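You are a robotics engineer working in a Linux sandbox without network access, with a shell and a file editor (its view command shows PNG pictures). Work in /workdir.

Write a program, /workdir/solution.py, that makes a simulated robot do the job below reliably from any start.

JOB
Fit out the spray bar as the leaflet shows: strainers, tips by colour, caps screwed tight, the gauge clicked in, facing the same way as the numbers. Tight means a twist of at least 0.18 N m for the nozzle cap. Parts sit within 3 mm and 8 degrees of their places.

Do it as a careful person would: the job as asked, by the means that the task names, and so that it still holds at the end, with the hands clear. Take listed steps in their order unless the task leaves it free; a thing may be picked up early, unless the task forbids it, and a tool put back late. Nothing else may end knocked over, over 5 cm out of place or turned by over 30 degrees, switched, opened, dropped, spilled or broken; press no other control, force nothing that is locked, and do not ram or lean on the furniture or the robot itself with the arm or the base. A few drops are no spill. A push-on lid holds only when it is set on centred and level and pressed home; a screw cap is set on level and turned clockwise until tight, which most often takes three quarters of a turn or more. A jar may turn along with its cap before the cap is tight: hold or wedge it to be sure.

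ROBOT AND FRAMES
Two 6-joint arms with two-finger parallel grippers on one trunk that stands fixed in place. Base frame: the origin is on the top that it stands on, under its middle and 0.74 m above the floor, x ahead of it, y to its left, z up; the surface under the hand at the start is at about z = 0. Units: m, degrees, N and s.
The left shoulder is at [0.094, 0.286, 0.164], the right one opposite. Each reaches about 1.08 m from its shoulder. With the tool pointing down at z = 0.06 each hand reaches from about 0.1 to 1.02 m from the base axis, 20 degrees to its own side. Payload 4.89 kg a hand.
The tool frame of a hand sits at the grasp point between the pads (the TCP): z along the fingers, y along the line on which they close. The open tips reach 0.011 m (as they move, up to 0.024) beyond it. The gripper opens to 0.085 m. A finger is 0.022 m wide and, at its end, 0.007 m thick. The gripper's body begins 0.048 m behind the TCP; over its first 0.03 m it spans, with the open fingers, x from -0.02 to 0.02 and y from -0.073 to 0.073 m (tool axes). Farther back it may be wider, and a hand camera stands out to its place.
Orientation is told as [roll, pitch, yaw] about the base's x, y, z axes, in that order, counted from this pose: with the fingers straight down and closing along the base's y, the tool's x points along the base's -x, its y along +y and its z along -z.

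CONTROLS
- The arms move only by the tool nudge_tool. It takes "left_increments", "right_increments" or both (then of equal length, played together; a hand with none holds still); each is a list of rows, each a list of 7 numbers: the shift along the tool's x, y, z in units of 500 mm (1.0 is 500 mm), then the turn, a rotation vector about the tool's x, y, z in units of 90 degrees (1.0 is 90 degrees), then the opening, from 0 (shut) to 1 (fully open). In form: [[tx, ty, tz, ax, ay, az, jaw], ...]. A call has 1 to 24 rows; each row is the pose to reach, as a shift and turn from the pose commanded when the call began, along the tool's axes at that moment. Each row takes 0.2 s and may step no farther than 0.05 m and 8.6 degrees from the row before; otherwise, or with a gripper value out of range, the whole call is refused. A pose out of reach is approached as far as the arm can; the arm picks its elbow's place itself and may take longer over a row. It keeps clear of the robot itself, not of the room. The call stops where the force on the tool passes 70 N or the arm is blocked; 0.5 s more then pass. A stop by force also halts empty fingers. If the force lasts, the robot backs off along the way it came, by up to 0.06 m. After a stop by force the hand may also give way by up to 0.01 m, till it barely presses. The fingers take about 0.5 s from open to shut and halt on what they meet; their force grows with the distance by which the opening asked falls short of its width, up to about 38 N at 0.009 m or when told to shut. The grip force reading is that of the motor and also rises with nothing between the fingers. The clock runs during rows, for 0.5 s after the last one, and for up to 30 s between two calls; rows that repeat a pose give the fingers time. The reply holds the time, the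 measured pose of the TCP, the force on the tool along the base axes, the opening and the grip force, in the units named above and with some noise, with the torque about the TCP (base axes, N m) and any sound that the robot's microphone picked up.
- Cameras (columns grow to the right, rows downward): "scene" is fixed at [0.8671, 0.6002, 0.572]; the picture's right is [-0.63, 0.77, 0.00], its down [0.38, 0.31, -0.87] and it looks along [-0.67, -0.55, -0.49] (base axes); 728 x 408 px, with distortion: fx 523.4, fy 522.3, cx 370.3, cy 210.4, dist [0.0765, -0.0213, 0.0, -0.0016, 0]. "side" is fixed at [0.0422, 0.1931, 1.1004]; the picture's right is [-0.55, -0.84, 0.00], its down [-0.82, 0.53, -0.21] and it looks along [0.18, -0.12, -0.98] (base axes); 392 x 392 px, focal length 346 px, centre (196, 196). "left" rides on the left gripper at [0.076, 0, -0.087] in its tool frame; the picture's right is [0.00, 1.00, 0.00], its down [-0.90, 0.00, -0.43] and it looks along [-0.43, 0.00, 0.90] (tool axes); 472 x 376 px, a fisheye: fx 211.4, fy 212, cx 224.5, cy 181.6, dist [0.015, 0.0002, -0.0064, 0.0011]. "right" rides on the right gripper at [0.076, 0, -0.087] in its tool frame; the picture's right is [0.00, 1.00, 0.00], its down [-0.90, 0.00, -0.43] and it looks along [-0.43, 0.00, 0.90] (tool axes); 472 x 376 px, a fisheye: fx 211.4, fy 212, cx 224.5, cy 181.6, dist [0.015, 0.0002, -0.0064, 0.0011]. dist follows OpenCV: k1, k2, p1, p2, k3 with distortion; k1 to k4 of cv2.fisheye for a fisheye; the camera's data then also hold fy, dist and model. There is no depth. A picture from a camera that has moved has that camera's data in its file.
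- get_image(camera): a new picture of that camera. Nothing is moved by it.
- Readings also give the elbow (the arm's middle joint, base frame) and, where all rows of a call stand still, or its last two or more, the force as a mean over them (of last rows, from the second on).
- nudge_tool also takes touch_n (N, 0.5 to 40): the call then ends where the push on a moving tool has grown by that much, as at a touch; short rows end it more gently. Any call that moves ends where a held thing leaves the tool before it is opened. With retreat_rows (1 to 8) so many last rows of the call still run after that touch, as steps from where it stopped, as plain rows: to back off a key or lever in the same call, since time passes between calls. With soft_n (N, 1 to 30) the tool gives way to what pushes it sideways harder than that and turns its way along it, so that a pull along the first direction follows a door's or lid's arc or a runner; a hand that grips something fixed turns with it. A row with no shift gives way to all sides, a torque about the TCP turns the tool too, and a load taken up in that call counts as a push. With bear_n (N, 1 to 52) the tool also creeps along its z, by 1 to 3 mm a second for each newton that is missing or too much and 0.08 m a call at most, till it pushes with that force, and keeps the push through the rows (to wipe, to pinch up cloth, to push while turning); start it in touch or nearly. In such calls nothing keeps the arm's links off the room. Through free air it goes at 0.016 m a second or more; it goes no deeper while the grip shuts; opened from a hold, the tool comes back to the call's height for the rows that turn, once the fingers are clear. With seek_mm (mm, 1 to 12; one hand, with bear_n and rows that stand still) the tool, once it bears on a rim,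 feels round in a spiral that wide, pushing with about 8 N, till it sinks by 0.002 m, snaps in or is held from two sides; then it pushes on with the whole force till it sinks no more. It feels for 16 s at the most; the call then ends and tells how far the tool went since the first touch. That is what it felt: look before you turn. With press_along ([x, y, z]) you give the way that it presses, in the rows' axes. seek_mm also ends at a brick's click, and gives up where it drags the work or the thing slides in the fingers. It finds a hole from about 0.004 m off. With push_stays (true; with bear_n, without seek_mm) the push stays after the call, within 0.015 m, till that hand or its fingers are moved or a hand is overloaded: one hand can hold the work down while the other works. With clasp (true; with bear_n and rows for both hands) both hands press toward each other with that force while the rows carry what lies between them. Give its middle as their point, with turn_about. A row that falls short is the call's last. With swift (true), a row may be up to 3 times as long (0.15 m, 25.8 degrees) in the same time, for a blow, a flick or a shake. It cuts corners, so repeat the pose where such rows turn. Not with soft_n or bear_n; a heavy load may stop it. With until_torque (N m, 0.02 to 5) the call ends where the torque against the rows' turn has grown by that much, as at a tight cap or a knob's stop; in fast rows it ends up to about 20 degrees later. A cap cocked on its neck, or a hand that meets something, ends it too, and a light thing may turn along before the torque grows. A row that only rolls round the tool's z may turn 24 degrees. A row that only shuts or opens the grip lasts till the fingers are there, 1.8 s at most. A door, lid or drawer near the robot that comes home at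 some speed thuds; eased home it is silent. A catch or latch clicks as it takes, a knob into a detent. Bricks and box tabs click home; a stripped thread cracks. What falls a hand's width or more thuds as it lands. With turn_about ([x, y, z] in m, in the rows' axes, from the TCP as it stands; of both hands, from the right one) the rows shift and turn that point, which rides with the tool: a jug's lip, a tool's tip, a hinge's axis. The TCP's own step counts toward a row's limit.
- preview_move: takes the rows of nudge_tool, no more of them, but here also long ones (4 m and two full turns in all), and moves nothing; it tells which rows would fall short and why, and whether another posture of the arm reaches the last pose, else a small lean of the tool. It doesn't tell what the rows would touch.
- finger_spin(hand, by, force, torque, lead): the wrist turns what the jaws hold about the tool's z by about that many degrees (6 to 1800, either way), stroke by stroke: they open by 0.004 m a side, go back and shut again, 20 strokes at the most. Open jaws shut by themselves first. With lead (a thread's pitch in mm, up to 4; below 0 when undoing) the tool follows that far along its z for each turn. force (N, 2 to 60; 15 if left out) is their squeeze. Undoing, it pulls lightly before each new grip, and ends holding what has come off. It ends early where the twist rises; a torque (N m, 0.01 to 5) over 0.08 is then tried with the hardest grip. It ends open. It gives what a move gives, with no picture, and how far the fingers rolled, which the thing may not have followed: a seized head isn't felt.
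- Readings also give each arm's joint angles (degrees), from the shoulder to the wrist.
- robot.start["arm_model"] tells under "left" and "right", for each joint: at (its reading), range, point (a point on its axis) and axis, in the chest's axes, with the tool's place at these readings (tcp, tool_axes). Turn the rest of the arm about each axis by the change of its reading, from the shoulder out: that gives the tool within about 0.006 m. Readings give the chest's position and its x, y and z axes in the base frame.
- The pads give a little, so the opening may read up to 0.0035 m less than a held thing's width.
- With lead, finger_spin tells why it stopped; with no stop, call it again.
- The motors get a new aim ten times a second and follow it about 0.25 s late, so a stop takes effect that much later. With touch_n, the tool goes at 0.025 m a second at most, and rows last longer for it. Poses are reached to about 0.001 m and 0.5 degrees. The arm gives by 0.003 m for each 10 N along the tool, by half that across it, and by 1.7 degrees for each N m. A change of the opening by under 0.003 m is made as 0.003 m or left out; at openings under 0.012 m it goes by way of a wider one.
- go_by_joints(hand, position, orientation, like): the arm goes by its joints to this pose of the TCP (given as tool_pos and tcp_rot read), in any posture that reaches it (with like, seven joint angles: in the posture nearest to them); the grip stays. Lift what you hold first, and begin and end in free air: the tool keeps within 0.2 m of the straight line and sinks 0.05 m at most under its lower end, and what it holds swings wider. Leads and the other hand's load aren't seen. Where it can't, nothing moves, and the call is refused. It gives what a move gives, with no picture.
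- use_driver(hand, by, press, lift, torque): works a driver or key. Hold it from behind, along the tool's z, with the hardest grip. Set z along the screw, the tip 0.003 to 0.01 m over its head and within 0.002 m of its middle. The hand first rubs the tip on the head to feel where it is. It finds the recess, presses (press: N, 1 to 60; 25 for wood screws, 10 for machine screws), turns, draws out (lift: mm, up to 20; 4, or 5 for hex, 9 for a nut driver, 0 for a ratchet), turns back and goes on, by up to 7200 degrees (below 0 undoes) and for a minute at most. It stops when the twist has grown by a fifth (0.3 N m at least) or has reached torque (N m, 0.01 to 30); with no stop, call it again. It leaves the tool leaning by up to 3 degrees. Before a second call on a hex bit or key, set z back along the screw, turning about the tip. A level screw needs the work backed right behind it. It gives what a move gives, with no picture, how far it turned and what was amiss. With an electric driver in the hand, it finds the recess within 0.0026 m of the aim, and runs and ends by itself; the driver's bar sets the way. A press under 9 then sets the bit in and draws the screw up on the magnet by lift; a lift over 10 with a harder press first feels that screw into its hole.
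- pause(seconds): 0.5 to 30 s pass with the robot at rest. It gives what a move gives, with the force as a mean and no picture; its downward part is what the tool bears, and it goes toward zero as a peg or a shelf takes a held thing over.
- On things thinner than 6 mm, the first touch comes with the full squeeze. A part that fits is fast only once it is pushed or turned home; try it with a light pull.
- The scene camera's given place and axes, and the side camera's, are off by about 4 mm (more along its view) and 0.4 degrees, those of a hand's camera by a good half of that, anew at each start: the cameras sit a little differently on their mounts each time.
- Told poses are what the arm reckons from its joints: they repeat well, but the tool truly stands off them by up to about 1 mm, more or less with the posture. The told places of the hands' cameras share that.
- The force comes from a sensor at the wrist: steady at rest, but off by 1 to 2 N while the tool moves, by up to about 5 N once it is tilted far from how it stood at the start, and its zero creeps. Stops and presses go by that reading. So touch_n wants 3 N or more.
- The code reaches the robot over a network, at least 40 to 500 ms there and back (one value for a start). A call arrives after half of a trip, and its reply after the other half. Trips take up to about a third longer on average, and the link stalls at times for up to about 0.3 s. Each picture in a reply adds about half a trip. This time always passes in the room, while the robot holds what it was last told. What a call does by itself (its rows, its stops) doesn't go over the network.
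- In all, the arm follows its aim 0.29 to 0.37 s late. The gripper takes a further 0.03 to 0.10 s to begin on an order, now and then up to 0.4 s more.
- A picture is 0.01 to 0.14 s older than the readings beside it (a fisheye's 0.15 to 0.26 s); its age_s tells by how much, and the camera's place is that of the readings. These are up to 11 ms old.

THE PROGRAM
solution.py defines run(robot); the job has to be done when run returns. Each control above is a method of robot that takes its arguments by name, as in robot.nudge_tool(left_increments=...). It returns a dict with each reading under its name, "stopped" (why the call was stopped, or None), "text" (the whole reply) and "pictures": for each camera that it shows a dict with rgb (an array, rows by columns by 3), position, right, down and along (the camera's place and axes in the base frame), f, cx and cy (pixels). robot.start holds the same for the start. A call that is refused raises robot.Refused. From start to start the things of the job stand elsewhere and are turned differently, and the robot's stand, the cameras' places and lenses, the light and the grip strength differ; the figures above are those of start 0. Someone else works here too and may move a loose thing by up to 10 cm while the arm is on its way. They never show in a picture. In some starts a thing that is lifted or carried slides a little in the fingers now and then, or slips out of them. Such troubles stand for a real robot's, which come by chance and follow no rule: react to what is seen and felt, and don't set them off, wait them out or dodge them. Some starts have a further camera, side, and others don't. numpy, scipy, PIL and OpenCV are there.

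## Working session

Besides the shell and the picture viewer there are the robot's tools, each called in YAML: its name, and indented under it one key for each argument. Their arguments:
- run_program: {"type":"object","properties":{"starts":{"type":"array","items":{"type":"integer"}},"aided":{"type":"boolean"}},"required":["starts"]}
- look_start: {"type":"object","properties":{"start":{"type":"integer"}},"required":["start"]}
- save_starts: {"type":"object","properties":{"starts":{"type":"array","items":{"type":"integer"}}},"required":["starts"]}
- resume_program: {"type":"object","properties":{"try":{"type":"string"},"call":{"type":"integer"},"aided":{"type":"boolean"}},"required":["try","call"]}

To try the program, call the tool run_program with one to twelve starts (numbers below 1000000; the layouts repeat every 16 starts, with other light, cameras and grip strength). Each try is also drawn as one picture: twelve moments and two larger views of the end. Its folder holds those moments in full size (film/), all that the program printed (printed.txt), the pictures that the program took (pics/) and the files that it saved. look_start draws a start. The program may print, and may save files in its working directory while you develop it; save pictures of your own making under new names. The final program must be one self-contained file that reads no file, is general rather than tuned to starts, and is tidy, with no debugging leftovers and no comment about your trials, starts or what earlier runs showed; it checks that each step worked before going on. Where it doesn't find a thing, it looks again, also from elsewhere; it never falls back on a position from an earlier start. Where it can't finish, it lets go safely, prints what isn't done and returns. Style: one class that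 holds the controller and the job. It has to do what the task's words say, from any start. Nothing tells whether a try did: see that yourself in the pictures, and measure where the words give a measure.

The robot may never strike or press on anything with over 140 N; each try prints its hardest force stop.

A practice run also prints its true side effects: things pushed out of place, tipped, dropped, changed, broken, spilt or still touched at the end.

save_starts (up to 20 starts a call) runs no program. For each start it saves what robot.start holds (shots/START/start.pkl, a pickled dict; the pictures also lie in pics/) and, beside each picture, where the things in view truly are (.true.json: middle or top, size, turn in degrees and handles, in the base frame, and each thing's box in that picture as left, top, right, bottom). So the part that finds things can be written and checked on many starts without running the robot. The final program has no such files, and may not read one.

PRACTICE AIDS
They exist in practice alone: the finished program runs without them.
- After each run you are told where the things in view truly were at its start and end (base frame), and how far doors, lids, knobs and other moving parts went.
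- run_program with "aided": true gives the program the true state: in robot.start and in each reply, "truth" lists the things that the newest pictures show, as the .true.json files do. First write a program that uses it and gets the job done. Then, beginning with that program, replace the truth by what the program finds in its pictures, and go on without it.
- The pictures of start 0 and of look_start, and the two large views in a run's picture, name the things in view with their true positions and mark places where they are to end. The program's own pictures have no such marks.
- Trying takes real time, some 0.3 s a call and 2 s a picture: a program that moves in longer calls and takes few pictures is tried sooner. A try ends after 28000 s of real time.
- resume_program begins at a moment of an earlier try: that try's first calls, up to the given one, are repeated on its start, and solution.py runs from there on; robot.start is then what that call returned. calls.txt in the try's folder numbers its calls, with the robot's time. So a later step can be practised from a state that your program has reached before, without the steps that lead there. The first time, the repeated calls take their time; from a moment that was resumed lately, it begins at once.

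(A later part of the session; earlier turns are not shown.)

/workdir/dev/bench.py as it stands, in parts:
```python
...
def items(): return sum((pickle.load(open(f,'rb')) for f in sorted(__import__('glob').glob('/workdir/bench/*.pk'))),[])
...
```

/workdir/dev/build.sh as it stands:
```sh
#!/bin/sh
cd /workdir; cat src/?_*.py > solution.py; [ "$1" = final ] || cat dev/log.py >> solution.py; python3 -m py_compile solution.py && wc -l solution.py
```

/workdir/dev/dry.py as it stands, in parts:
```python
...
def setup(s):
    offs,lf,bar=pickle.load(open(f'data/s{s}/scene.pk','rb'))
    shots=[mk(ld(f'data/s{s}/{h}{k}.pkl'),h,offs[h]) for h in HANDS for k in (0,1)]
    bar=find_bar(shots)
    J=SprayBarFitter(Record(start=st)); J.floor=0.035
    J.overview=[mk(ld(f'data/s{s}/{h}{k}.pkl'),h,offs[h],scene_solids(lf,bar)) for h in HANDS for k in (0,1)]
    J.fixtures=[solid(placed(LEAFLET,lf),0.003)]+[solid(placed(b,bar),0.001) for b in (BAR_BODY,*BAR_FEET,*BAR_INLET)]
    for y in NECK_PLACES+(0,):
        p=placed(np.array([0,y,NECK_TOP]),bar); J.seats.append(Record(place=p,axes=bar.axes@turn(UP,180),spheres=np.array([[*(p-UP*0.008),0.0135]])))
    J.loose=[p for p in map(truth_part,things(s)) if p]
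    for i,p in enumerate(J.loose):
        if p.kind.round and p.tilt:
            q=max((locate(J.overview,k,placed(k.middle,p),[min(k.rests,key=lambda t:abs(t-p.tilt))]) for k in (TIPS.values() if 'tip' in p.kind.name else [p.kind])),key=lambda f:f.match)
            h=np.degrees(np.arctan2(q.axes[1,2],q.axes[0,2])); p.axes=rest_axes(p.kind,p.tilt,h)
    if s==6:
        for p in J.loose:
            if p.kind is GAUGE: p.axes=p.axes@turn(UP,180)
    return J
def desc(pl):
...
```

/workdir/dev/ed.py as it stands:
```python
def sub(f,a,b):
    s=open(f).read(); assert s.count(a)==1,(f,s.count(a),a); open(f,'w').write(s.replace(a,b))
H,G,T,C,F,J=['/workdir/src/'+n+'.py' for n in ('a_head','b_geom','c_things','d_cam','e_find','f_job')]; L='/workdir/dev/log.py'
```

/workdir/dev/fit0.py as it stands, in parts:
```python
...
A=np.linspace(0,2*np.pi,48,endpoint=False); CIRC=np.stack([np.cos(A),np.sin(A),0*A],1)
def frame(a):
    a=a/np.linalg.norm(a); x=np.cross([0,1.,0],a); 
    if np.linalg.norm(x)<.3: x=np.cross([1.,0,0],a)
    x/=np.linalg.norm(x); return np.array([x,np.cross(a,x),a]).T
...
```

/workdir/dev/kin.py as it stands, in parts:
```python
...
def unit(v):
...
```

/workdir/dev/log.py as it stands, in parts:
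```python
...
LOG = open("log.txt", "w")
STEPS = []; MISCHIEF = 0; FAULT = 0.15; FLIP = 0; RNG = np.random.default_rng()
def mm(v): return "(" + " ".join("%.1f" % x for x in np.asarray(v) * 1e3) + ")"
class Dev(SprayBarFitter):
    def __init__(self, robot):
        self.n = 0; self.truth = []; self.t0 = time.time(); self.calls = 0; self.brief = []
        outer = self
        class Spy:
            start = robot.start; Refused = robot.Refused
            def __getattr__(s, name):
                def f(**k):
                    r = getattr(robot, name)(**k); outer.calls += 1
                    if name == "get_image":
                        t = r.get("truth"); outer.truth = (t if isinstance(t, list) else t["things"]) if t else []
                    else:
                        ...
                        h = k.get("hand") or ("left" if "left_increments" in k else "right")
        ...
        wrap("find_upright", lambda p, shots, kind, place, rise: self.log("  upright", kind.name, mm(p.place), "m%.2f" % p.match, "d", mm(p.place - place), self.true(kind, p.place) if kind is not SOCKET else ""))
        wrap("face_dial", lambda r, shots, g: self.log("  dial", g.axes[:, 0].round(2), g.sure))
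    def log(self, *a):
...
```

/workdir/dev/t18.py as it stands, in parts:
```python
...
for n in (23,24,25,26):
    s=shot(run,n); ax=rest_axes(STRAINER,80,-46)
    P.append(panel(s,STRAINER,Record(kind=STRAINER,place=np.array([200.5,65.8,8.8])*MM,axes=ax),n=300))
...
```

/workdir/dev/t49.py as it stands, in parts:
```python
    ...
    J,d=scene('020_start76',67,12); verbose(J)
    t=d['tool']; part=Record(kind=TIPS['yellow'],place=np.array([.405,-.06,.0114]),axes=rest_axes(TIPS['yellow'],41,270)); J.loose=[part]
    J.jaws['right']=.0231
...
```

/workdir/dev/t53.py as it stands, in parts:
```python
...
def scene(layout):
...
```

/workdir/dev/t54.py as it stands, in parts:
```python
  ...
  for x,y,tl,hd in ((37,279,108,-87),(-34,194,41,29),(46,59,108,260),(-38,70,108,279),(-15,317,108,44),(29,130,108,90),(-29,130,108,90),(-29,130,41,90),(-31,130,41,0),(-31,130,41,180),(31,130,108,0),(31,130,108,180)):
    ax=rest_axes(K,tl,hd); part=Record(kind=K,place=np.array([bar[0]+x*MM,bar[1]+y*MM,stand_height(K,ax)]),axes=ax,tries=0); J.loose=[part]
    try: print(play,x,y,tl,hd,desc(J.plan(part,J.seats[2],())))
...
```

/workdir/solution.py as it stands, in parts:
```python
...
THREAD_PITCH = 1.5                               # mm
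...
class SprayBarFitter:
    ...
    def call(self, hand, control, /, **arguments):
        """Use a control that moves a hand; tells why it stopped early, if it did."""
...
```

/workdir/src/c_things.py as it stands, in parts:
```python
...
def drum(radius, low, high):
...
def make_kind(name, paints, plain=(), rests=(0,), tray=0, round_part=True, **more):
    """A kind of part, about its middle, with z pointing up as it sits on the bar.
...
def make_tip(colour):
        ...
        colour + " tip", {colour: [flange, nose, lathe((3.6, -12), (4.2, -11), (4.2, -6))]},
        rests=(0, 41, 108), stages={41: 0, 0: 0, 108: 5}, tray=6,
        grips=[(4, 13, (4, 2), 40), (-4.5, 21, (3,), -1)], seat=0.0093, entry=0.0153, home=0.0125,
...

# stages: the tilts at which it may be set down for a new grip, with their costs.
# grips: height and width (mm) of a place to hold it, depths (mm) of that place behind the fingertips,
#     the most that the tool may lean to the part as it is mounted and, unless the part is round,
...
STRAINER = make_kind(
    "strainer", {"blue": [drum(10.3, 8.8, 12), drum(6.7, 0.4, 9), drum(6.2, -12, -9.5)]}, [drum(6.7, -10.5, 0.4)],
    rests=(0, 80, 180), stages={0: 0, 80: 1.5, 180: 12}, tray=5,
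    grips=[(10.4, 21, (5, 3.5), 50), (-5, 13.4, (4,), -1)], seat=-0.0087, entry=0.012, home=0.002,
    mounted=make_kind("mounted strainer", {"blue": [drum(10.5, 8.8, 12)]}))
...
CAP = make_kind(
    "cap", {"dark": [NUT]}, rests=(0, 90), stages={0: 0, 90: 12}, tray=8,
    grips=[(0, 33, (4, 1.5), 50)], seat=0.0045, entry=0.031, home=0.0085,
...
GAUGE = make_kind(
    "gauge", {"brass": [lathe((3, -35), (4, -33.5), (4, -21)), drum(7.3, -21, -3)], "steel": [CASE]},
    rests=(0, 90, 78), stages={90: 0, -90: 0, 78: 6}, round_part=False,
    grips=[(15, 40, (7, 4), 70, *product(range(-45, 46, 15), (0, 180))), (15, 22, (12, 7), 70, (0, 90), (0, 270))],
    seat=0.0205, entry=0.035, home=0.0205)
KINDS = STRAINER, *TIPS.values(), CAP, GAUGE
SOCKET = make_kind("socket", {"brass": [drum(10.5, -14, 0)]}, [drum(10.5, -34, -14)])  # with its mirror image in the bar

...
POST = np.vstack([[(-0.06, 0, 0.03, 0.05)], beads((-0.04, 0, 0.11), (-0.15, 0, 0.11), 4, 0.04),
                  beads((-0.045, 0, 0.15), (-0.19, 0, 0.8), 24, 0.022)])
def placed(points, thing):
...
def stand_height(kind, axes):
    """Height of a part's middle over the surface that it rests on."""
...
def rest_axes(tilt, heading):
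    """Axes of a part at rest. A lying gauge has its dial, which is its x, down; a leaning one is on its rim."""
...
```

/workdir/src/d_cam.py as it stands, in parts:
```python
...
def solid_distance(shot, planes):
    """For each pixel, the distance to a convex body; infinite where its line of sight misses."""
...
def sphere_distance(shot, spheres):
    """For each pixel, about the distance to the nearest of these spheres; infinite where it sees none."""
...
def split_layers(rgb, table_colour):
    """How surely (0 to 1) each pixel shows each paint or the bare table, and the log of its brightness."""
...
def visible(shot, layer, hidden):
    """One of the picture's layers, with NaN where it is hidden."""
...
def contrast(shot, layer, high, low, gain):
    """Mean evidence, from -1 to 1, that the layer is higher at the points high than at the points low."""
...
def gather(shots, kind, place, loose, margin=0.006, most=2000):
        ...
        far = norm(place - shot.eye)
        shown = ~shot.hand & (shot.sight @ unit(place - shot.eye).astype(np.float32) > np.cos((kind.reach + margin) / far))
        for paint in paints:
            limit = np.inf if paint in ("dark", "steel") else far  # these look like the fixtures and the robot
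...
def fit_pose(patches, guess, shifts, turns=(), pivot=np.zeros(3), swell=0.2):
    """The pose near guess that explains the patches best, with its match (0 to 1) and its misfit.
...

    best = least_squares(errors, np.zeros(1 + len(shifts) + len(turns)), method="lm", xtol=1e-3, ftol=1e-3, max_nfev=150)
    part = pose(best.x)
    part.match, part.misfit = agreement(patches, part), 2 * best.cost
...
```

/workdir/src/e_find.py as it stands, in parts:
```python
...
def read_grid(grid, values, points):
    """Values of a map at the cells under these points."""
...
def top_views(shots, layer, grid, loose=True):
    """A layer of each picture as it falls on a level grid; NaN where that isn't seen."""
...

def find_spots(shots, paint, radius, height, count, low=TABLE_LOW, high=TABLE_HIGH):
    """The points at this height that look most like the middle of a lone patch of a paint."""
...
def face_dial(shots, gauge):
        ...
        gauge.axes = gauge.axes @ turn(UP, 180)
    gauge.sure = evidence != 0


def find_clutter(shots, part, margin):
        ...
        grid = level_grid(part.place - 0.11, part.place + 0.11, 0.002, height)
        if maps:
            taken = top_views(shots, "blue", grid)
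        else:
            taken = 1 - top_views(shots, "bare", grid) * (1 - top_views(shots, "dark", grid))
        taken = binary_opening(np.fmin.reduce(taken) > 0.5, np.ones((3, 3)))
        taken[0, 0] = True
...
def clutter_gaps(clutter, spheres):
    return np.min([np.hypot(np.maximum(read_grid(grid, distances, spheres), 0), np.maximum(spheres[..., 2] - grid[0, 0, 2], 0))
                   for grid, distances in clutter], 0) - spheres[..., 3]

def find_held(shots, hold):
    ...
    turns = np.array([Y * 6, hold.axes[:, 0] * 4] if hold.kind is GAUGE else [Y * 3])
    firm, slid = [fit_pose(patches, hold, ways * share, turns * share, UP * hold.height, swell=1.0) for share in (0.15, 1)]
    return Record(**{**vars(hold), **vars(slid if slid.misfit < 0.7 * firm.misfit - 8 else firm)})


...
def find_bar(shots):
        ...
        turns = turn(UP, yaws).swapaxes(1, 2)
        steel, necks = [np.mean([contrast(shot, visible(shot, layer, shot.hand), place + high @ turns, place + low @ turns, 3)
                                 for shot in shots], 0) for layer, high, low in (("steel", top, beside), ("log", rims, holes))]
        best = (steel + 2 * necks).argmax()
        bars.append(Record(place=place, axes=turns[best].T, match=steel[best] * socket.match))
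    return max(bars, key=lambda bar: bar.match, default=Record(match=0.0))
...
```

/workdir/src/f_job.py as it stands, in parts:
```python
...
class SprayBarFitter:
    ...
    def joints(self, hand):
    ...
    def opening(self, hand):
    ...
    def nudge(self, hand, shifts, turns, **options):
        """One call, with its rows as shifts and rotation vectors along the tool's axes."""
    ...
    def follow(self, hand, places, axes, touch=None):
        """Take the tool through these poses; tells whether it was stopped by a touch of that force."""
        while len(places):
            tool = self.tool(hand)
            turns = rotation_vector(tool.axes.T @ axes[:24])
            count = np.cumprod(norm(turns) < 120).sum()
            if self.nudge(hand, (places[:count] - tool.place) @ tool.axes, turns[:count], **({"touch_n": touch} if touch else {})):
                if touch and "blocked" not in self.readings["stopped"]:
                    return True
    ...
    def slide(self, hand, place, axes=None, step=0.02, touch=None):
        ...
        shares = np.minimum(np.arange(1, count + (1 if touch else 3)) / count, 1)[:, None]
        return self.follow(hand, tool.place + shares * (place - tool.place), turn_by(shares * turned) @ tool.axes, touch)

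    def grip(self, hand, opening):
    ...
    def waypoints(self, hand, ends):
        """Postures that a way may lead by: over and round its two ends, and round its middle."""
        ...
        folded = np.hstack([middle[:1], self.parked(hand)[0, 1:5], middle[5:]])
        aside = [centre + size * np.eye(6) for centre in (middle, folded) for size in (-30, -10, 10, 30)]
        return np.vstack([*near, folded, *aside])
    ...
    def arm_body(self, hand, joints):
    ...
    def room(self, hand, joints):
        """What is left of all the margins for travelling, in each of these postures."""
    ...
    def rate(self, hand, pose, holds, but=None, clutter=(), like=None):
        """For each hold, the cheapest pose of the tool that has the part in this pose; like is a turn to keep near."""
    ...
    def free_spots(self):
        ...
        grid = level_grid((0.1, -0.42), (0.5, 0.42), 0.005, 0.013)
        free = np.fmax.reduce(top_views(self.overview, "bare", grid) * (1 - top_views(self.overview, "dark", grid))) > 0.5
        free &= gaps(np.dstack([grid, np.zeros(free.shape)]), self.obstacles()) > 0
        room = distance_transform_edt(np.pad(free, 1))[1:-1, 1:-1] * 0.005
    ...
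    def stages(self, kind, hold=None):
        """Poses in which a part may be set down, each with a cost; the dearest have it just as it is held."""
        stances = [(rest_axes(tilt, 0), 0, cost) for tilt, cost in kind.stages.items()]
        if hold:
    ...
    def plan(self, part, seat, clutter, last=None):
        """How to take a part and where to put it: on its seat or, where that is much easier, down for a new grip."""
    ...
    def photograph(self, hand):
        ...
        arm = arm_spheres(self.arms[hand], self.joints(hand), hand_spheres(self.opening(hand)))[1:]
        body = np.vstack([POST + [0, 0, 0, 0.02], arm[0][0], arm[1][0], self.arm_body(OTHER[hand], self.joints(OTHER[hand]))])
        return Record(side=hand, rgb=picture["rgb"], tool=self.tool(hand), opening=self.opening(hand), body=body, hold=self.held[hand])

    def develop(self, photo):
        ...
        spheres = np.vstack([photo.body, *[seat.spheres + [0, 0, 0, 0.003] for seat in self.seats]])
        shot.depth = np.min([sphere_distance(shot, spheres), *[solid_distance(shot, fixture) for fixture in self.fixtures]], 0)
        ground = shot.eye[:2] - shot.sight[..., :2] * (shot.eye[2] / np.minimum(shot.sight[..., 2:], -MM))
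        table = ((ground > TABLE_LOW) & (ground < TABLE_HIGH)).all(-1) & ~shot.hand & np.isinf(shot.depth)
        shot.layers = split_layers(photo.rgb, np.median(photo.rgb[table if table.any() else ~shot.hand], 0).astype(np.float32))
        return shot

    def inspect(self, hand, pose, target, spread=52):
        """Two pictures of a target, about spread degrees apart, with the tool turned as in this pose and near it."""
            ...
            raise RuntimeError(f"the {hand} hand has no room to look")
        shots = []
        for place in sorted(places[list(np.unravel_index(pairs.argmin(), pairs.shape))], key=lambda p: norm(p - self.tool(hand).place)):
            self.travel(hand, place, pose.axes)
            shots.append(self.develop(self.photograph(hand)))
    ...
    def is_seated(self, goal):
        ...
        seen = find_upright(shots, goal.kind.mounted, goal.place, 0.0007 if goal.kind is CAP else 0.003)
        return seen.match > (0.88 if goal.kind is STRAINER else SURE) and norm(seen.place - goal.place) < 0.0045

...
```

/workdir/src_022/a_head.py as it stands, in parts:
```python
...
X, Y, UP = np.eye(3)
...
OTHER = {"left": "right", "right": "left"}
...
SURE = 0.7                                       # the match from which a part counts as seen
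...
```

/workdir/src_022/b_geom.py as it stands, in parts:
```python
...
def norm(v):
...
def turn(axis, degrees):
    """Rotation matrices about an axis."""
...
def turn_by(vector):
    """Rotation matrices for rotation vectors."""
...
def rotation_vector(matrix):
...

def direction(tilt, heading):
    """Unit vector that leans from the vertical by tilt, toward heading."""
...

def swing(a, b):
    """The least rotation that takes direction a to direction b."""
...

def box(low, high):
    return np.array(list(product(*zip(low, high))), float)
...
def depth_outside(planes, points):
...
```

```bash
cd /workdir && export OMP_NUM_THREADS=1; cat > /tmp/e1.py <<'EOF'
exec(open('dev/ed.py').read())
sub(T,'stages={90: 0, -90: 0, 78: 6}','stages={(90, 0): 0, (90, 180): 0, (90, 50): 8, (90, -50): 8}')
sub(T,'stages={41: 0, 0: 0, 108: 5}','stages={(41, 0): 0, (0, 0): 0, (108, 0): 5}')
sub(T,'stages={0: 0, 80: 1.5, 180: 12}','stages={(0, 0): 0, (80, 0): 1.5, (180, 0): 12}')
sub(T,'stages={0: 0, 90: 12}','stages={(0, 0): 0, (90, 0): 12}')
sub(T,'''# stages: the tilts at which it may be set down for a new grip, with their costs.
''','''# stages: how it may be set down for a new grip (tilt, and roll about its z), with the costs.
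#     A gauge that is set down on its edge falls flat.
''')
sub(J,'''        stances = [(rest_axes(tilt, 0), 0, cost) for tilt, cost in kind.stages.items()]''','''        stances = [(turn(Y, tilt) @ turn(UP, roll), 0, cost) for (tilt, roll), cost in kind.stages.items()]''')
EOF
python /tmp/e1.py; dev/build.sh; cat > dev/t58.py <<'EOF'
exec(open('/workdir/dev/t53.py').read().rsplit("if __name__",1)[0])
J=scene(int(sys.argv[1])); rng=np.random.default_rng(1); print(J.seats[4].place)
for k in range(24):
    tl=rng.choice([78,85]); ax=rest_axes(tl,k*15)@turn(UP,180*rng.integers(2)); x,y=rng.uniform(.15,.5),rng.uniform(-.4,-.2)
    part=Record(kind=GAUGE,place=np.array([x,y,stand_height(GAUGE,ax)]),axes=ax,tries=0); J.regrips=0; out=[]
    gap=min(depth_outside(f,placed(GAUGE.points,part)).min() for f in J.fixtures)
    try:
        for _ in range(4):
            J.loose=[part]; pl=J.plan(part,J.seats[4],()); out.append(desc(pl))
            if pl.goal.seat: break
            part=pl.goal; J.regrips+=1
            if abs(part.axes[2,0])<0.9:
                part.axes=swing(part.axes[:,0],UP*np.sign(part.axes[2,0]))@part.axes; part.place[2]=0.011
    except RuntimeError as e: out.append(str(e))
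    print(k*15,tl,round(x,2),round(y,2),'gap %.0f'%(gap*1e3),' | '.join(out))
EOF
python dev/t58.py 6
```

```text
1567 solution.py
[ 0.29825499 -0.17275441  0.0745    ]
0 78 0.48 -0.37 gap 63 r c16.3(2.5,11.5,2.3) lean0 w40 tilt33>45
15 85 0.26 -0.32 gap 101 r c6.3(1.3,1.0,4.0) lean-40 w22 tilt45>40
30 78 0.29 -0.29 gap 68 r c5.9(0.9,1.0,4.0) lean-40 w22 tilt38>40
45 78 0.41 -0.29 gap 26 r c12.2(3.1,4.8,4.3) lean-50 w22 tilt28>50
60 85 0.43 -0.34 gap 20 l c20.2(0.0,2.4,4.8) lean-80 w22 tilt5>41 STAGE [0.19 0.13 0.02] t90 | l c6.9(5.3,0.6,1.0) lean-30 w40 tilt60>30
75 78 0.2 -0.32 gap 89 r c8.5(3.0,1.5,4.0) lean-20 w22 tilt58>20
90 85 0.24 -0.25 gap 27 r c23.3(2.0,3.5,4.8) lean-70 w22 tilt15>44 STAGE [0.19 0.13 0.02] t90 | l c6.9(5.3,0.6,1.0) lean-30 w40 tilt60>30
105 78 0.32 -0.2 gap -17 no grip reaches the gauge
120 85 0.4 -0.29 gap 46 r c8.7(3.4,1.0,4.3) lean-40 w22 tilt45>40
135 85 0.21 -0.21 gap 43 r c11.1(3.0,3.7,4.3) lean-40 w22 tilt45>40
150 78 0.19 -0.28 gap 79 r c26.2(4.8,3.3,5.1) lean-120 w22 tilt42>48 STAGE [0.19 0.13 0.02] t90 | l c10.7(0.8,0.1,0.9) lean-80 w40 tilt10>10 STAGE [ 0.18 -0.07  0.01] t90 | r c4.9(1.9,2.7,0.4) lean-50 w40 tilt40>52
165 78 0.36 -0.22 gap 17 l c11.6(1.7,3.4,6.5) lean60 w22 tilt18>60
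180 78 0.34 -0.31 gap 91 l c19.8(0.1,1.9,4.8) lean-90 w22 tilt12>40 STAGE [0.19 0.13 0.02] t90 | l c6.9(5.3,0.6,1.0) lean-30 w40 tilt60>30
195 78 0.37 -0.23 gap 30 l c19.8(0.1,1.9,4.8) lean-90 w22 tilt12>40 STAGE [0.19 0.13 0.02] t90 | l c6.9(5.3,0.6,1.0) lean-30 w40 tilt60>30
210 78 0.24 -0.23 gap 18 r c23.2(3.1,1.9,4.8) lean-90 w22 tilt12>40 STAGE [ 0.18 -0.07  0.02] t90 | r c9.5(4.7,1.3,3.6) lean40 w40 tilt50>42
225 85 0.33 -0.25 gap 33 l c19.8(0.0,1.9,4.8) lean-90 w22 tilt5>40 STAGE [0.19 0.13 0.02] t90 | l c10.7(0.8,0.1,0.9) lean-80 w40 tilt10>10 STAGE [ 0.18 -0.07  0.01] t90 | r c4.9(1.9,2.7,0.4) lean-50 w40 tilt40>52
240 78 0.44 -0.26 gap 15 r c11.8(5.5,5.0,1.3) lean0 w40 tilt33>45
255 85 0.22 -0.24 gap 50 r c22.9(1.6,3.5,4.8) lean-110 w22 tilt25>44 STAGE [0.19 0.13 0.02] t90 | l c10.7(0.8,0.1,0.9) lean-80 w40 tilt10>10 STAGE [ 0.18 -0.07  0.01] t90 | r c4.9(1.9,2.7,0.4) lean-50 w40 tilt40>52
270 78 0.18 -0.23 gap 68 r c22.8(1.8,2.6,5.1) lean-110 w22 tilt32>44 STAGE [ 0.18 -0.07  0.02] t90 | r c10.6(0.5,0.1,1.0) lean-100 w40 tilt10>10 STAGE [0.19 0.13 0.01] t90 | l c13.4(5.1,3.6,4.8) lean40 w40 tilt50>57
285 85 0.46 -0.31 gap 5 r c7.4(1.3,1.0,5.1) lean-40 w22 tilt45>40
300 85 0.15 -0.27 gap 100 no grip reaches the gauge
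315 78 0.44 -0.34 gap 35 r c5.9(0.9,1.0,4.0) lean-40 w22 tilt38>40
330 78 0.37 -0.24 gap 27 r c8.3(2.3,3.6,2.3) lean-10 w40 tilt34>46
345 85 0.2 -0.3 gap 97 r c6.7(2.2,0.6,4.0) lean-30 w22 tilt55>30
```

```bash
cd /workdir && export OMP_NUM_THREADS=1; cat > /tmp/t.py <<'EOF'
exec(open('/workdir/dev/t49.py').read().rsplit("if __name__",1)[0])
J,d=scene('022_start83',54,3)
ax=rest_axes(80,125); part=Record(kind=STRAINER,place=np.array([.1783,.0153,.0088]),axes=ax,tries=0); J.loose=[part]
J.jaws['right']=.031
H=[h for h in J.holds['strainer'] if h.mounts and h.lean==-20]
pk=min(J.rate('right',part,H,part),key=lambda p:p.cost); print(pk.cost,pk.axes.T.round(2))
R=J.route
def route(hand,ends):
    print('ends',ends.round(),J.room(hand,ends)*1e3)
    st=J.waypoints(hand,ends); print((J.room(hand,st)*1e3).round())
    r=R(hand,ends); print(r.round()); return r
J.route=route
J.inspect('right',pk,part.place)
EOF
python /tmp/t.py 2>&1 | tail -20; sed -n '/ 533 c216/,/ 606 c242/p' runs/022_start83/log.txt | head -3; grep -B12 "563 c220   inspect" runs/022_start83/log.txt | cut -c1-200
```

```text
Traceback (most recent call last):
  File "/tmp/t.py", line 2, in <module>
    J,d=scene('022_start83',54,3)
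        ~~~~~^^^^^^^^^^^^^^^^^^^^
  File "<string>", line 5, in scene
  File "<string>", line 37, in build
  File "<string>", line 24, in setup
TypeError: rest_axes() takes 2 positional arguments but 3 were given
  533 c216 stock p52 eyes ['(-1.5 -0.7 -1.9)', '(-2.0 -0.5 -1.0)'] socket (299.4 -173.2 74.5) gau[432, -374]0.93 cap[324, -346]0.97 cap[186, -462]0.96 cap[261, -199]0.96 cap[48, -261]0.96 gre[355, 177]0.86 yel[472, 332]0.88 red[437, 234]0.94 red[354, 245]0.87 str[178, 18]0.70
  533 c216   plan left c0.1(0.1 0.0 0.0) lean0 w21 tilt 0>0 
  563 c220   inspect p53-54 [[-15, 99, -60], [-15, -80, -60]] base 51
  479 c191   lowered short 0.4 F [1.5, -0.1, 1.4]
  482 c193 == strainer 4 try 1 real 779
  482 c193   plan right c5.6(3.3 1.6 0.8) lean-50 w21 tilt 30>50 
  500 c200   inspect p47-48 [[-10, 60, -59], [20, -121, -58]] base 51
  500 c200   locate strainer (180.6 -90.4 8.7) t80 h178 m0.95 TRUE-est (-0.6 0.4 0.3) t79 y92
  500 c200   plan right c5.4(3.0 1.6 0.8) lean-50 w21 tilt 30>50 
  510 c203   closed op 20.1 off (0.1 -0.4 0.2)
  515 c205   DROP at (191.6 -79.7 101.5)
  516 c207 !! SETBACK dropped for a test.
  516 c207 == strainer 4 try 2 real 819
  533 c216 stock p52 eyes ['(-1.5 -0.7 -1.9)', '(-2.0 -0.5 -1.0)'] socket (299.4 -173.2 74.5) gau[432, -374]0.93 cap[324, -346]0.97 cap[186, -462]0.96 cap[261, -199]0.96 cap[48, -261]0.96 gre[355, 177
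  533 c216   plan left c0.1(0.1 0.0 0.0) lean0 w21 tilt 0>0 
  563 c220   inspect p53-54 [[-15, 99, -60], [-15, -80, -60]] base 51
```

```bash
cd /workdir && export OMP_NUM_THREADS=1; sed -i 's/rest_axes(p.kind,/rest_axes(/; s/rest_axes(STRAINER,/rest_axes(/; s/rest_axes(K,/rest_axes(/' dev/*.py; sed -i "s/rest_axes(TIPS\['yellow'\],/rest_axes(/" dev/*.py; grep -n "rest_axes" dev/dry.py dev/t10.py; sed -i "s/^J.jaws/fake(J,'left',J.parked('left'),0.031); J.jaws/" /tmp/t.py; python /tmp/t.py 2>&1 | tail -20
```

```text
dev/dry.py:24:            h=np.degrees(np.arctan2(q.axes[1,2],q.axes[0,2])); p.axes=rest_axes(p.tilt,h)
ends [[-34. -20. 106.  86.  90. -34.]
 [ 85.  31.  90.  70. 129. -10.]] [51.01760164 11.47119083]
[  57.   57.   68.   68.   67.   57.   62.   65.   49.   49.   45.   57.
   62.   56.  -13.    3.  -47.  -16.  -66.  -27.  -73.   -4. -103.  -50.
  -78.  -58.  -85.   -6.   51.   51.   51.   48.   51.   59.   51.   51.
   51.   51.   51.   59.   51.   51.   51.   49.   51.   41.   51.   51.
  -30.   20.   51.   21.   51.   51.   41.   56.   51.   40.   51.   51.
   51.   61.   51.   51.   51.   51.   51.   41.   51.   51.   51.   51.
   49.   21.   51.   40.   51.]
Traceback (most recent call last):
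  File "/tmp/t.py", line 13, in <module>
    J.inspect('right',pk,part.place)
    ~~~~~~~~~^^^^^^^^^^^^^^^^^^^^^^^
  File "<string>", line 16, in inspect
  File "<string>", line 1108, in inspect
  File "<string>", line 910, in travel
  File "/tmp/t.py", line 11, in route
    r=R(hand,ends); print(r.round()); return r
  File "<string>", line 902, in route
RuntimeError: the right hand finds no clear way
```

```bash
cd /workdir && export OMP_NUM_THREADS=1; cat > /tmp/e1.py <<'EOF'
exec(open('dev/ed.py').read())
sub(J,'for centre in (middle, folded) for','for centre in (*ends, middle, folded) for')
EOF
python /tmp/e1.py; dev/build.sh; time python /tmp/t.py 2>&1 | tail -32
```

```text
1567 solution.py
ends [[-34. -20. 106.  86.  90. -34.]
 [ 85.  31.  90.  70. 129. -10.]] [51.01760164 11.47119083]
[  57.   57.   68.   68.   67.   57.   62.   65.   49.   49.   45.   57.
   62.   56.  -13.    3.  -47.  -16.  -66.  -27.  -73.   -4. -103.  -50.
  -78.  -58.  -85.   -6.   51.   51.   21.   56.   51.   40.   51.   51.
   51.   61.   51.   51.   51.   51.   51.   41.   51.   51.   51.   51.
   51.   21.   51.   40.   51.    4.    6. -107.    4.  -58.   11.  -73.
   -9.  -30.    7.  -12.   11.  -38.  -14.  -30.    8.   11.   11.  -61.
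 -191.  -81.  -19.   -3.   11.   51.   51.   48.   51.   59.   51.   51.
   51.   51.   51.   59.   51.   51.   51.   49.   51.   41.   51.   51.
  -30.   20.   51.   21.   51.   51.   41.   56.   51.   40.   51.   51.
   51.   61.   51.   51.   51.   51.   51.   41.   51.   51.   51.   51.
   49.   21.   51.   40.   51.]
[[-34. -20. 106.  86.  90. -34.]
 [ 26.   5. 128.  78. 109. -22.]
 [ 85.  31.  90.  40. 129. -10.]
 [ 85.  31.  90.  70. 129. -10.]]
ends [[ 85.  31.  90.  70. 129. -10.]
 [ 85.  38.  89.  76. 128.  -9.]] [11.47119083  7.94380896]
[ -13.    3.  -47.  -16.  -66.  -27.  -73.   -4. -103.  -50.  -78.  -58.
  -85.   -6.  -18.    0.  -55.  -14.  -51.  -32.  -75.   -3. -108.  -36.
  -98.  -49.  -83.  -22.   -4.   16.    6. -107.   11.  -48.   11.  -73.
   -9.  -30.   11.   -2.   11.  -25.  -14.  -24.    8.   11.   11.  -61.
 -191.  -81.  -17.    1.   11.  -33.  -25.  -98.  -13.  -40.    8.  -65.
    3.  -40.    0.   -6.    8.  -13.  -76.  -25.   -7.    8.    6.  -45.
 -252.  -88.  -34.  -36.    3.   -3.  -13. -111.    4.  -33.   11.  -70.
   -4.  -37.    1.   -0.   11.  -26.  -44.  -19.   11.   11.   11.  -66.
 -222.  -98.  -32.  -20.   11.   51.   41.   22.   15.  -49.  -18.   17.
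   36.   -7.    5.  -25.  -10.  -20.  -35.   -5.  -22.   14.   -5.   51.
  -47.   15.  -40.   12.  -23.]
[[ 85.  31.  90.  70. 129. -10.]
 [ 85.  38.  89.  76. 128.  -9.]]
real	0m14.248s
user	0m13.869s
sys	0m0.285s
```

```bash
cd /workdir && awk 'length>120 {print FILENAME":"FNR": "length}' src/*.py; cat src/?_*.py > /tmp/s.py; python - <<'EOF'
import re,ast
s=open('/tmp/s.py').read(); t=ast.parse(s)
names=[n.name for n in ast.walk(t) if isinstance(n,(ast.FunctionDef,))]+[a.asname or a.name for n in ast.walk(t) if isinstance(n,(ast.Import,ast.ImportFrom)) for a in n.names]
names+=[x.id for n in t.body if isinstance(n,ast.Assign) for tg in n.targets for x in ast.walk(tg) if isinstance(x,ast.Name)]
for n in names:
    if len(re.findall(r'\b'+n+r'\b',s))<2: print('unused',n)
kw={k.arg for n in ast.walk(t) if isinstance(n,ast.Call) and getattr(n.func,'id','') in('Record','make_kind') for k in n.keywords if k.arg}|{n.attr for n in ast.walk(t) if isinstance(n,ast.Attribute) and isinstance(n.ctx,ast.Store)}
ld={n.attr for n in ast.walk(t) if isinstance(n,ast.Attribute) and isinstance(n.ctx,ast.Load)}
print(kw-ld)
EOF
```

```text
src/c_things.py:63: 121
src/d_cam.py:131: 123
src/d_cam.py:190: 121
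src/e_find.py:109: 127
src/e_find.py:125: 123
src/e_find.py:169: 126
src/e_find.py:170: 127
src/f_job.py:60: 131
src/f_job.py:73: 121
src/f_job.py:234: 122
src/f_job.py:286: 126
src/f_job.py:287: 135
src/f_job.py:300: 127
src/f_job.py:303: 127
src/f_job.py:321: 136
src/f_job.py:562: 121
unused __init__
{'round_part', 'sure'}
```

```bash
cd /workdir && export OMP_NUM_THREADS=1; grep -n "direction(\|swing(\|\.lean\|\.sure\|\.tilt" src/*.py | cut -c1-140; cat > /tmp/e1.py <<'EOF'
exec(open('dev/ed.py').read())
sub(T,'''SOCKET = make_kind("socket", {"brass": [drum(10.5, -14, 0)]}, [drum(10.5, -34, -14)])  # with its mirror image in the bar''',
'''SOCKET = make_kind("socket", {"brass": [drum(10.5, -14, 0)]}, [drum(10.5, -34, -14)])  # and its mirror image in the bar''')
sub(C,'''        shown = ~shot.hand & (shot.sight @ unit(place - shot.eye).astype(np.float32) > np.cos((kind.reach + margin) / far))
''','''        near = shot.sight @ unit(place - shot.eye).astype(np.float32) > np.cos((kind.reach + margin) / far)
        shown = near & ~shot.hand
''')
sub(C,'''    best = least_squares(errors, np.zeros(1 + len(shifts) + len(turns)), method="lm", xtol=1e-3, ftol=1e-3, max_nfev=150)
''','''    start = np.zeros(1 + len(shifts) + len(turns))
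    best = least_squares(errors, start, method="lm", xtol=1e-3, ftol=1e-3, max_nfev=150)
''')
sub(F,'''    return np.min([np.hypot(np.maximum(read_grid(grid, distances, spheres), 0), np.maximum(spheres[..., 2] - grid[0, 0, 2], 0))
                   for grid, distances in clutter], 0) - spheres[..., 3]''','''    ways = [(read_grid(grid, distances, spheres), spheres[..., 2] - grid[0, 0, 2]) for grid, distances in clutter]
    return np.min([np.hypot(*np.maximum(way, 0)) for way in ways], 0) - spheres[..., 3]''')
sub(F,'''    firm, slid = [fit_pose(patches, hold, ways * share, turns * share, UP * hold.height, swell=1.0) for share in (0.15, 1)]
''','''    firm, slid = [fit_pose(patches, hold, ways * share, turns * share, UP * hold.height, swell=1.0)
                  for share in (0.15, 1)]
''')
sub(F,'''        steel, necks = [np.mean([contrast(shot, visible(shot, layer, shot.hand), place + high @ turns, place + low @ turns, 3)
                                 for shot in shots], 0) for layer, high, low in (("steel", top, beside), ("log", rims, holes))]
''','''        steel, necks = [
            np.mean([contrast(shot, visible(shot, layer, shot.hand), place + high @ turns, place + low @ turns, 3)
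                     for shot in shots], 0) for layer, high, low in (("steel", top, beside), ("log", rims, holes))]
''')
sub(F,'''    gauge.sure = evidence != 0
''','')
sub(J,'''        while len(places):
            tool = self.tool(hand)
            turns = rotation_vector(tool.axes.T @ axes[:24])
            count = np.cumprod(norm(turns) < 120).sum()
            if self.nudge(hand, (places[:count] - tool.place) @ tool.axes, turns[:count], **({"touch_n": touch} if touch else {})):
''','''        options = {"touch_n": touch} if touch else {}
        while len(places):
            tool = self.tool(hand)
            turns = rotation_vector(tool.axes.T @ axes[:24])
            count = np.cumprod(norm(turns) < 120).sum()
            if self.nudge(hand, (places[:count] - tool.place) @ tool.axes, turns[:count], **options):
''')
sub(J,'''        return self.follow(hand, tool.place + shares * (place - tool.place), turn_by(shares * turned) @ tool.axes, touch)
''','''        places = tool.place + shares * (place - tool.place)
        return self.follow(hand, places, turn_by(shares * turned) @ tool.axes, touch)
''')
sub(J,'''        free = np.fmax.reduce(top_views(self.overview, "bare", grid) * (1 - top_views(self.overview, "dark", grid))) > 0.5
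''','''        free = np.fmax.reduce(bare_views(self.overview, grid)) > 0.5
''')
sub(F,'''def find_spots(''','''def bare_views(shots, grid):
    """How surely each picture shows empty table on a level grid."""
    return top_views(shots, "bare", grid) * (1 - top_views(shots, "dark", grid))


def find_spots(''')
sub(F,'''        if maps:
            taken = top_views(shots, "blue", grid)
        else:
            taken = 1 - top_views(shots, "bare", grid) * (1 - top_views(shots, "dark", grid))
''','''        taken = top_views(shots, "blue", grid) if maps else 1 - bare_views(shots, grid)
''')
sub(J,'''        body = np.vstack([POST + [0, 0, 0, 0.02], arm[0][0], arm[1][0], self.arm_body(OTHER[hand], self.joints(OTHER[hand]))])
        return Record(side=hand, rgb=picture["rgb"], tool=self.tool(hand), opening=self.opening(hand), body=body, hold=self.held[hand])
''','''        other_arm = self.arm_body(OTHER[hand], self.joints(OTHER[hand]))
        return Record(side=hand, rgb=picture["rgb"], tool=self.tool(hand), opening=self.opening(hand),
                      hold=self.held[hand], body=np.vstack([POST + [0, 0, 0, 0.02], arm[0][0], arm[1][0], other_arm]))
''')
sub(J,'''        shot.depth = np.min([sphere_distance(shot, spheres), *[solid_distance(shot, fixture) for fixture in self.fixtures]], 0)
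''','''        fixed = [solid_distance(shot, fixture) for fixture in self.fixtures]
        shot.depth = np.min([sphere_distance(shot, spheres), *fixed], 0)
''')
sub(J,'''        shot.layers = split_layers(photo.rgb, np.median(photo.rgb[table if table.any() else ~shot.hand], 0).astype(np.float32))
''','''        table_colour = np.median(photo.rgb[table if table.any() else ~shot.hand], 0).astype(np.float32)
        shot.layers = split_layers(photo.rgb, table_colour)
''')
sub(J,'''        shots = []
        for place in sorted(places[list(np.unravel_index(pairs.argmin(), pairs.shape))], key=lambda p: norm(p - self.tool(hand).place)):
''','''        pair, shots = places[list(np.unravel_index(pairs.argmin(), pairs.shape))], []
        for place in pair[norm(pair - self.tool(hand).place).argsort()]:
''')
sub(J,'''        return seen.match > (0.88 if goal.kind is STRAINER else SURE) and norm(seen.place - goal.place) < 0.0045''','''        return seen.match > (0.88 if goal.kind is STRAINER else SURE) and norm(seen.place - goal.place) < 0.0045''')
s=open(G).read()
a=s.index('def direction('); b=s.index('def frame('); d1=s[a:b]; s=s[:a]+s[b:]
a=s.index('def swing('); b=s.index('def box('); d2=s[a:b]; s=s[:a]+s[b:]
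open(G,'w').write(s)
l=open(L).read().replace('def mm(v)',d1+d2+'def mm(v)').replace('FAULT = 0.15','FAULT = 0').replace(', g.sure)',')'); open(L,'w').write(l)
EOF
python /tmp/e1.py; dev/build.sh; awk 'length>120 {print FILENAME":"FNR": "$0}' src/*.py; cat dev/load.py
```

```text
src/b_geom.py:32:def direction(tilt, heading):
src/b_geom.py:47:def swing(a, b):
src/e_find.py:55:            part.tilt, part.cost = tilt, (part.misfit + 20) * (1 + 0.04 * oddness)
src/e_find.py:60:    if abs(angle(part.axes[:, 2], UP) - best.tilt) < 5:
src/e_find.py:61:        heading = part.axes[:, 2 if best.tilt % 180 else 0]
src/e_find.py:62:        axes = rest_axes(best.tilt, np.degrees(np.arctan2(heading[1], heading[0])))
src/e_find.py:64:        if (foot := hover(guess, best.tilt)) < 0.0045:
src/e_find.py:88:    gauge.sure = evidence != 0
src/f_job.py:544:                 if hold.mounts and hold.cost == 0 and (hold.lean == 0 or goal.kind is not CAP)]
1577 solution.py
src/f_job.py:567:         stop = self.call(hand, "finger_spin", hand=hand, by=by, force=20, torque=torque, lead=THREAD_PITCH * np.sign(by))
import sys,pickle,glob,time,json
sys.path.insert(0,'/workdir/dev')
exec(''.join(open(f).read() for f in sorted(glob.glob('/workdir/src/?_*.py')) if 'c_cam' not in f))
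from mont import mont
```

```bash
cd /workdir && export OMP_NUM_THREADS=1; cat > /tmp/e1.py <<'EOF'
exec(open('dev/ed.py').read())
sub(J,'''        stop = self.call(hand, "finger_spin", hand=hand, by=by, force=20, torque=torque, lead=THREAD_PITCH * np.sign(by))
''','''        lead = THREAD_PITCH * np.sign(by)
        stop = self.call(hand, "finger_spin", hand=hand, by=by, force=20, torque=torque, lead=lead)
''')
EOF
python /tmp/e1.py; dev/build.sh; (python dev/sim.py 0 1 2 3 4 5 6 7 > /tmp/s0 2>&1 & python dev/sim.py 8 9 10 11 12 13 14 15 > /tmp/s1 2>&1; wait); cat /tmp/s0 /tmp/s1 | cut -c1-170; grep -n "FAULT =" solution.py
```

```text
1578 solution.py
== 0 rows 1945 t 24
     yellow tip 2 [321 422   9] l c9.8(3.9,0.6,0.3) lean-50 w21 tilt58>9 STAGE [0.41 0.13 0.01] t41
     base 31 at [ 259. -403.   17.]
== 1 rows 1771 t 22
     base 39 at [ 488. -341.   11.]
     gauge [ 488 -341   11] r c6.9(2.0,3.2,1.6) lean-40 w40 tilt50>57
== 2 rows 1859 t 21
     strainer 4 [200  66   9] l c8.5(3.9,2.8,1.8) lean-50 w21 tilt30>50
     green tip 3 [275  95  12] r c10.1(8.0,0.3,1.8) lean-20 w13 tilt20>20
== 3 rows 1942 t 20
== 4 rows 1948 t 24
     strainer 1 [175 293   9] l c13.0(3.8,0.6,1.8) lean-110 w21 tilt33>30 STAGE [ 0.41 -0.07  0.01] t80
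     base 39 at [ 474. -406.   11.]
     gauge [ 474 -406   11] r c6.9(1.8,3.5,1.6) lean-40 w40 tilt50>57
== 5 rows 1820 t 22
     base 39 at [ 557. -336.   11.]
== 6 rows 1772 t 21
     base 35 at [211. 419.  12.]
     gauge [ 335 -318   11] r c6.9(2.3,3.5,1.1) lean-40 w40 tilt50>42
== 7 rows 2183 t 29
     base 39 at [320. 106.   9.]
     green tip 3 [320 106   9] r c12.5(1.7,0.5,0.3) lean90 w21 tilt23>18 STAGE [ 0.19 -0.13  0.01] t108
     green tip 3 [ 185 -135    9] r c12.7(0.9,2.5,0.3) lean-90 w21 tilt18>49 STAGE [ 0.41 -0.16  0.01] t41
     red tip 4 [417 207   9] r c8.8(0.0,2.4,1.0) lean100 w21 tilt8>59 STAGE [ 0.41 -0.16  0.01] t41
     gauge [ 539 -324   11] r c9.5(1.6,0.9,1.6) lean-70 w40 tilt20>20 STAGE [ 0.41 -0.16  0.01] t90
     base 25 at [ 405. -165.   11.]
== 8 rows 1820 t 21
     base 34 at [185. -35.  11.]
== 9 rows 1924 t 19
== 10 rows 1855 t 18
== 11 rows 2116 t 26
     red tip 1 [410 232   9] l c11.8(0.9,0.6,0.3) lean-100 w21 tilt8>8 STAGE [ 0.19 -0.09  0.01] t108
     red tip 1 [185 -95   9] r c12.4(0.6,2.5,0.3) lean90 w21 tilt18>49 STAGE [ 0.18 -0.18  0.01] t41
     base 37 at [ 269. -384.   17.]
== 12 rows 1695 t 19
== 13 rows 1890 t 20
== 14 rows 1763 t 22
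     base 29 at [ 526. -264.   11.]
== 15 rows 1769 t 19
     base 39 at [  49. -189.   10.]
1456:STEPS = []; MISCHIEF = 0; FAULT = 0; FLIP = 0; RNG = np.random.default_rng()
```

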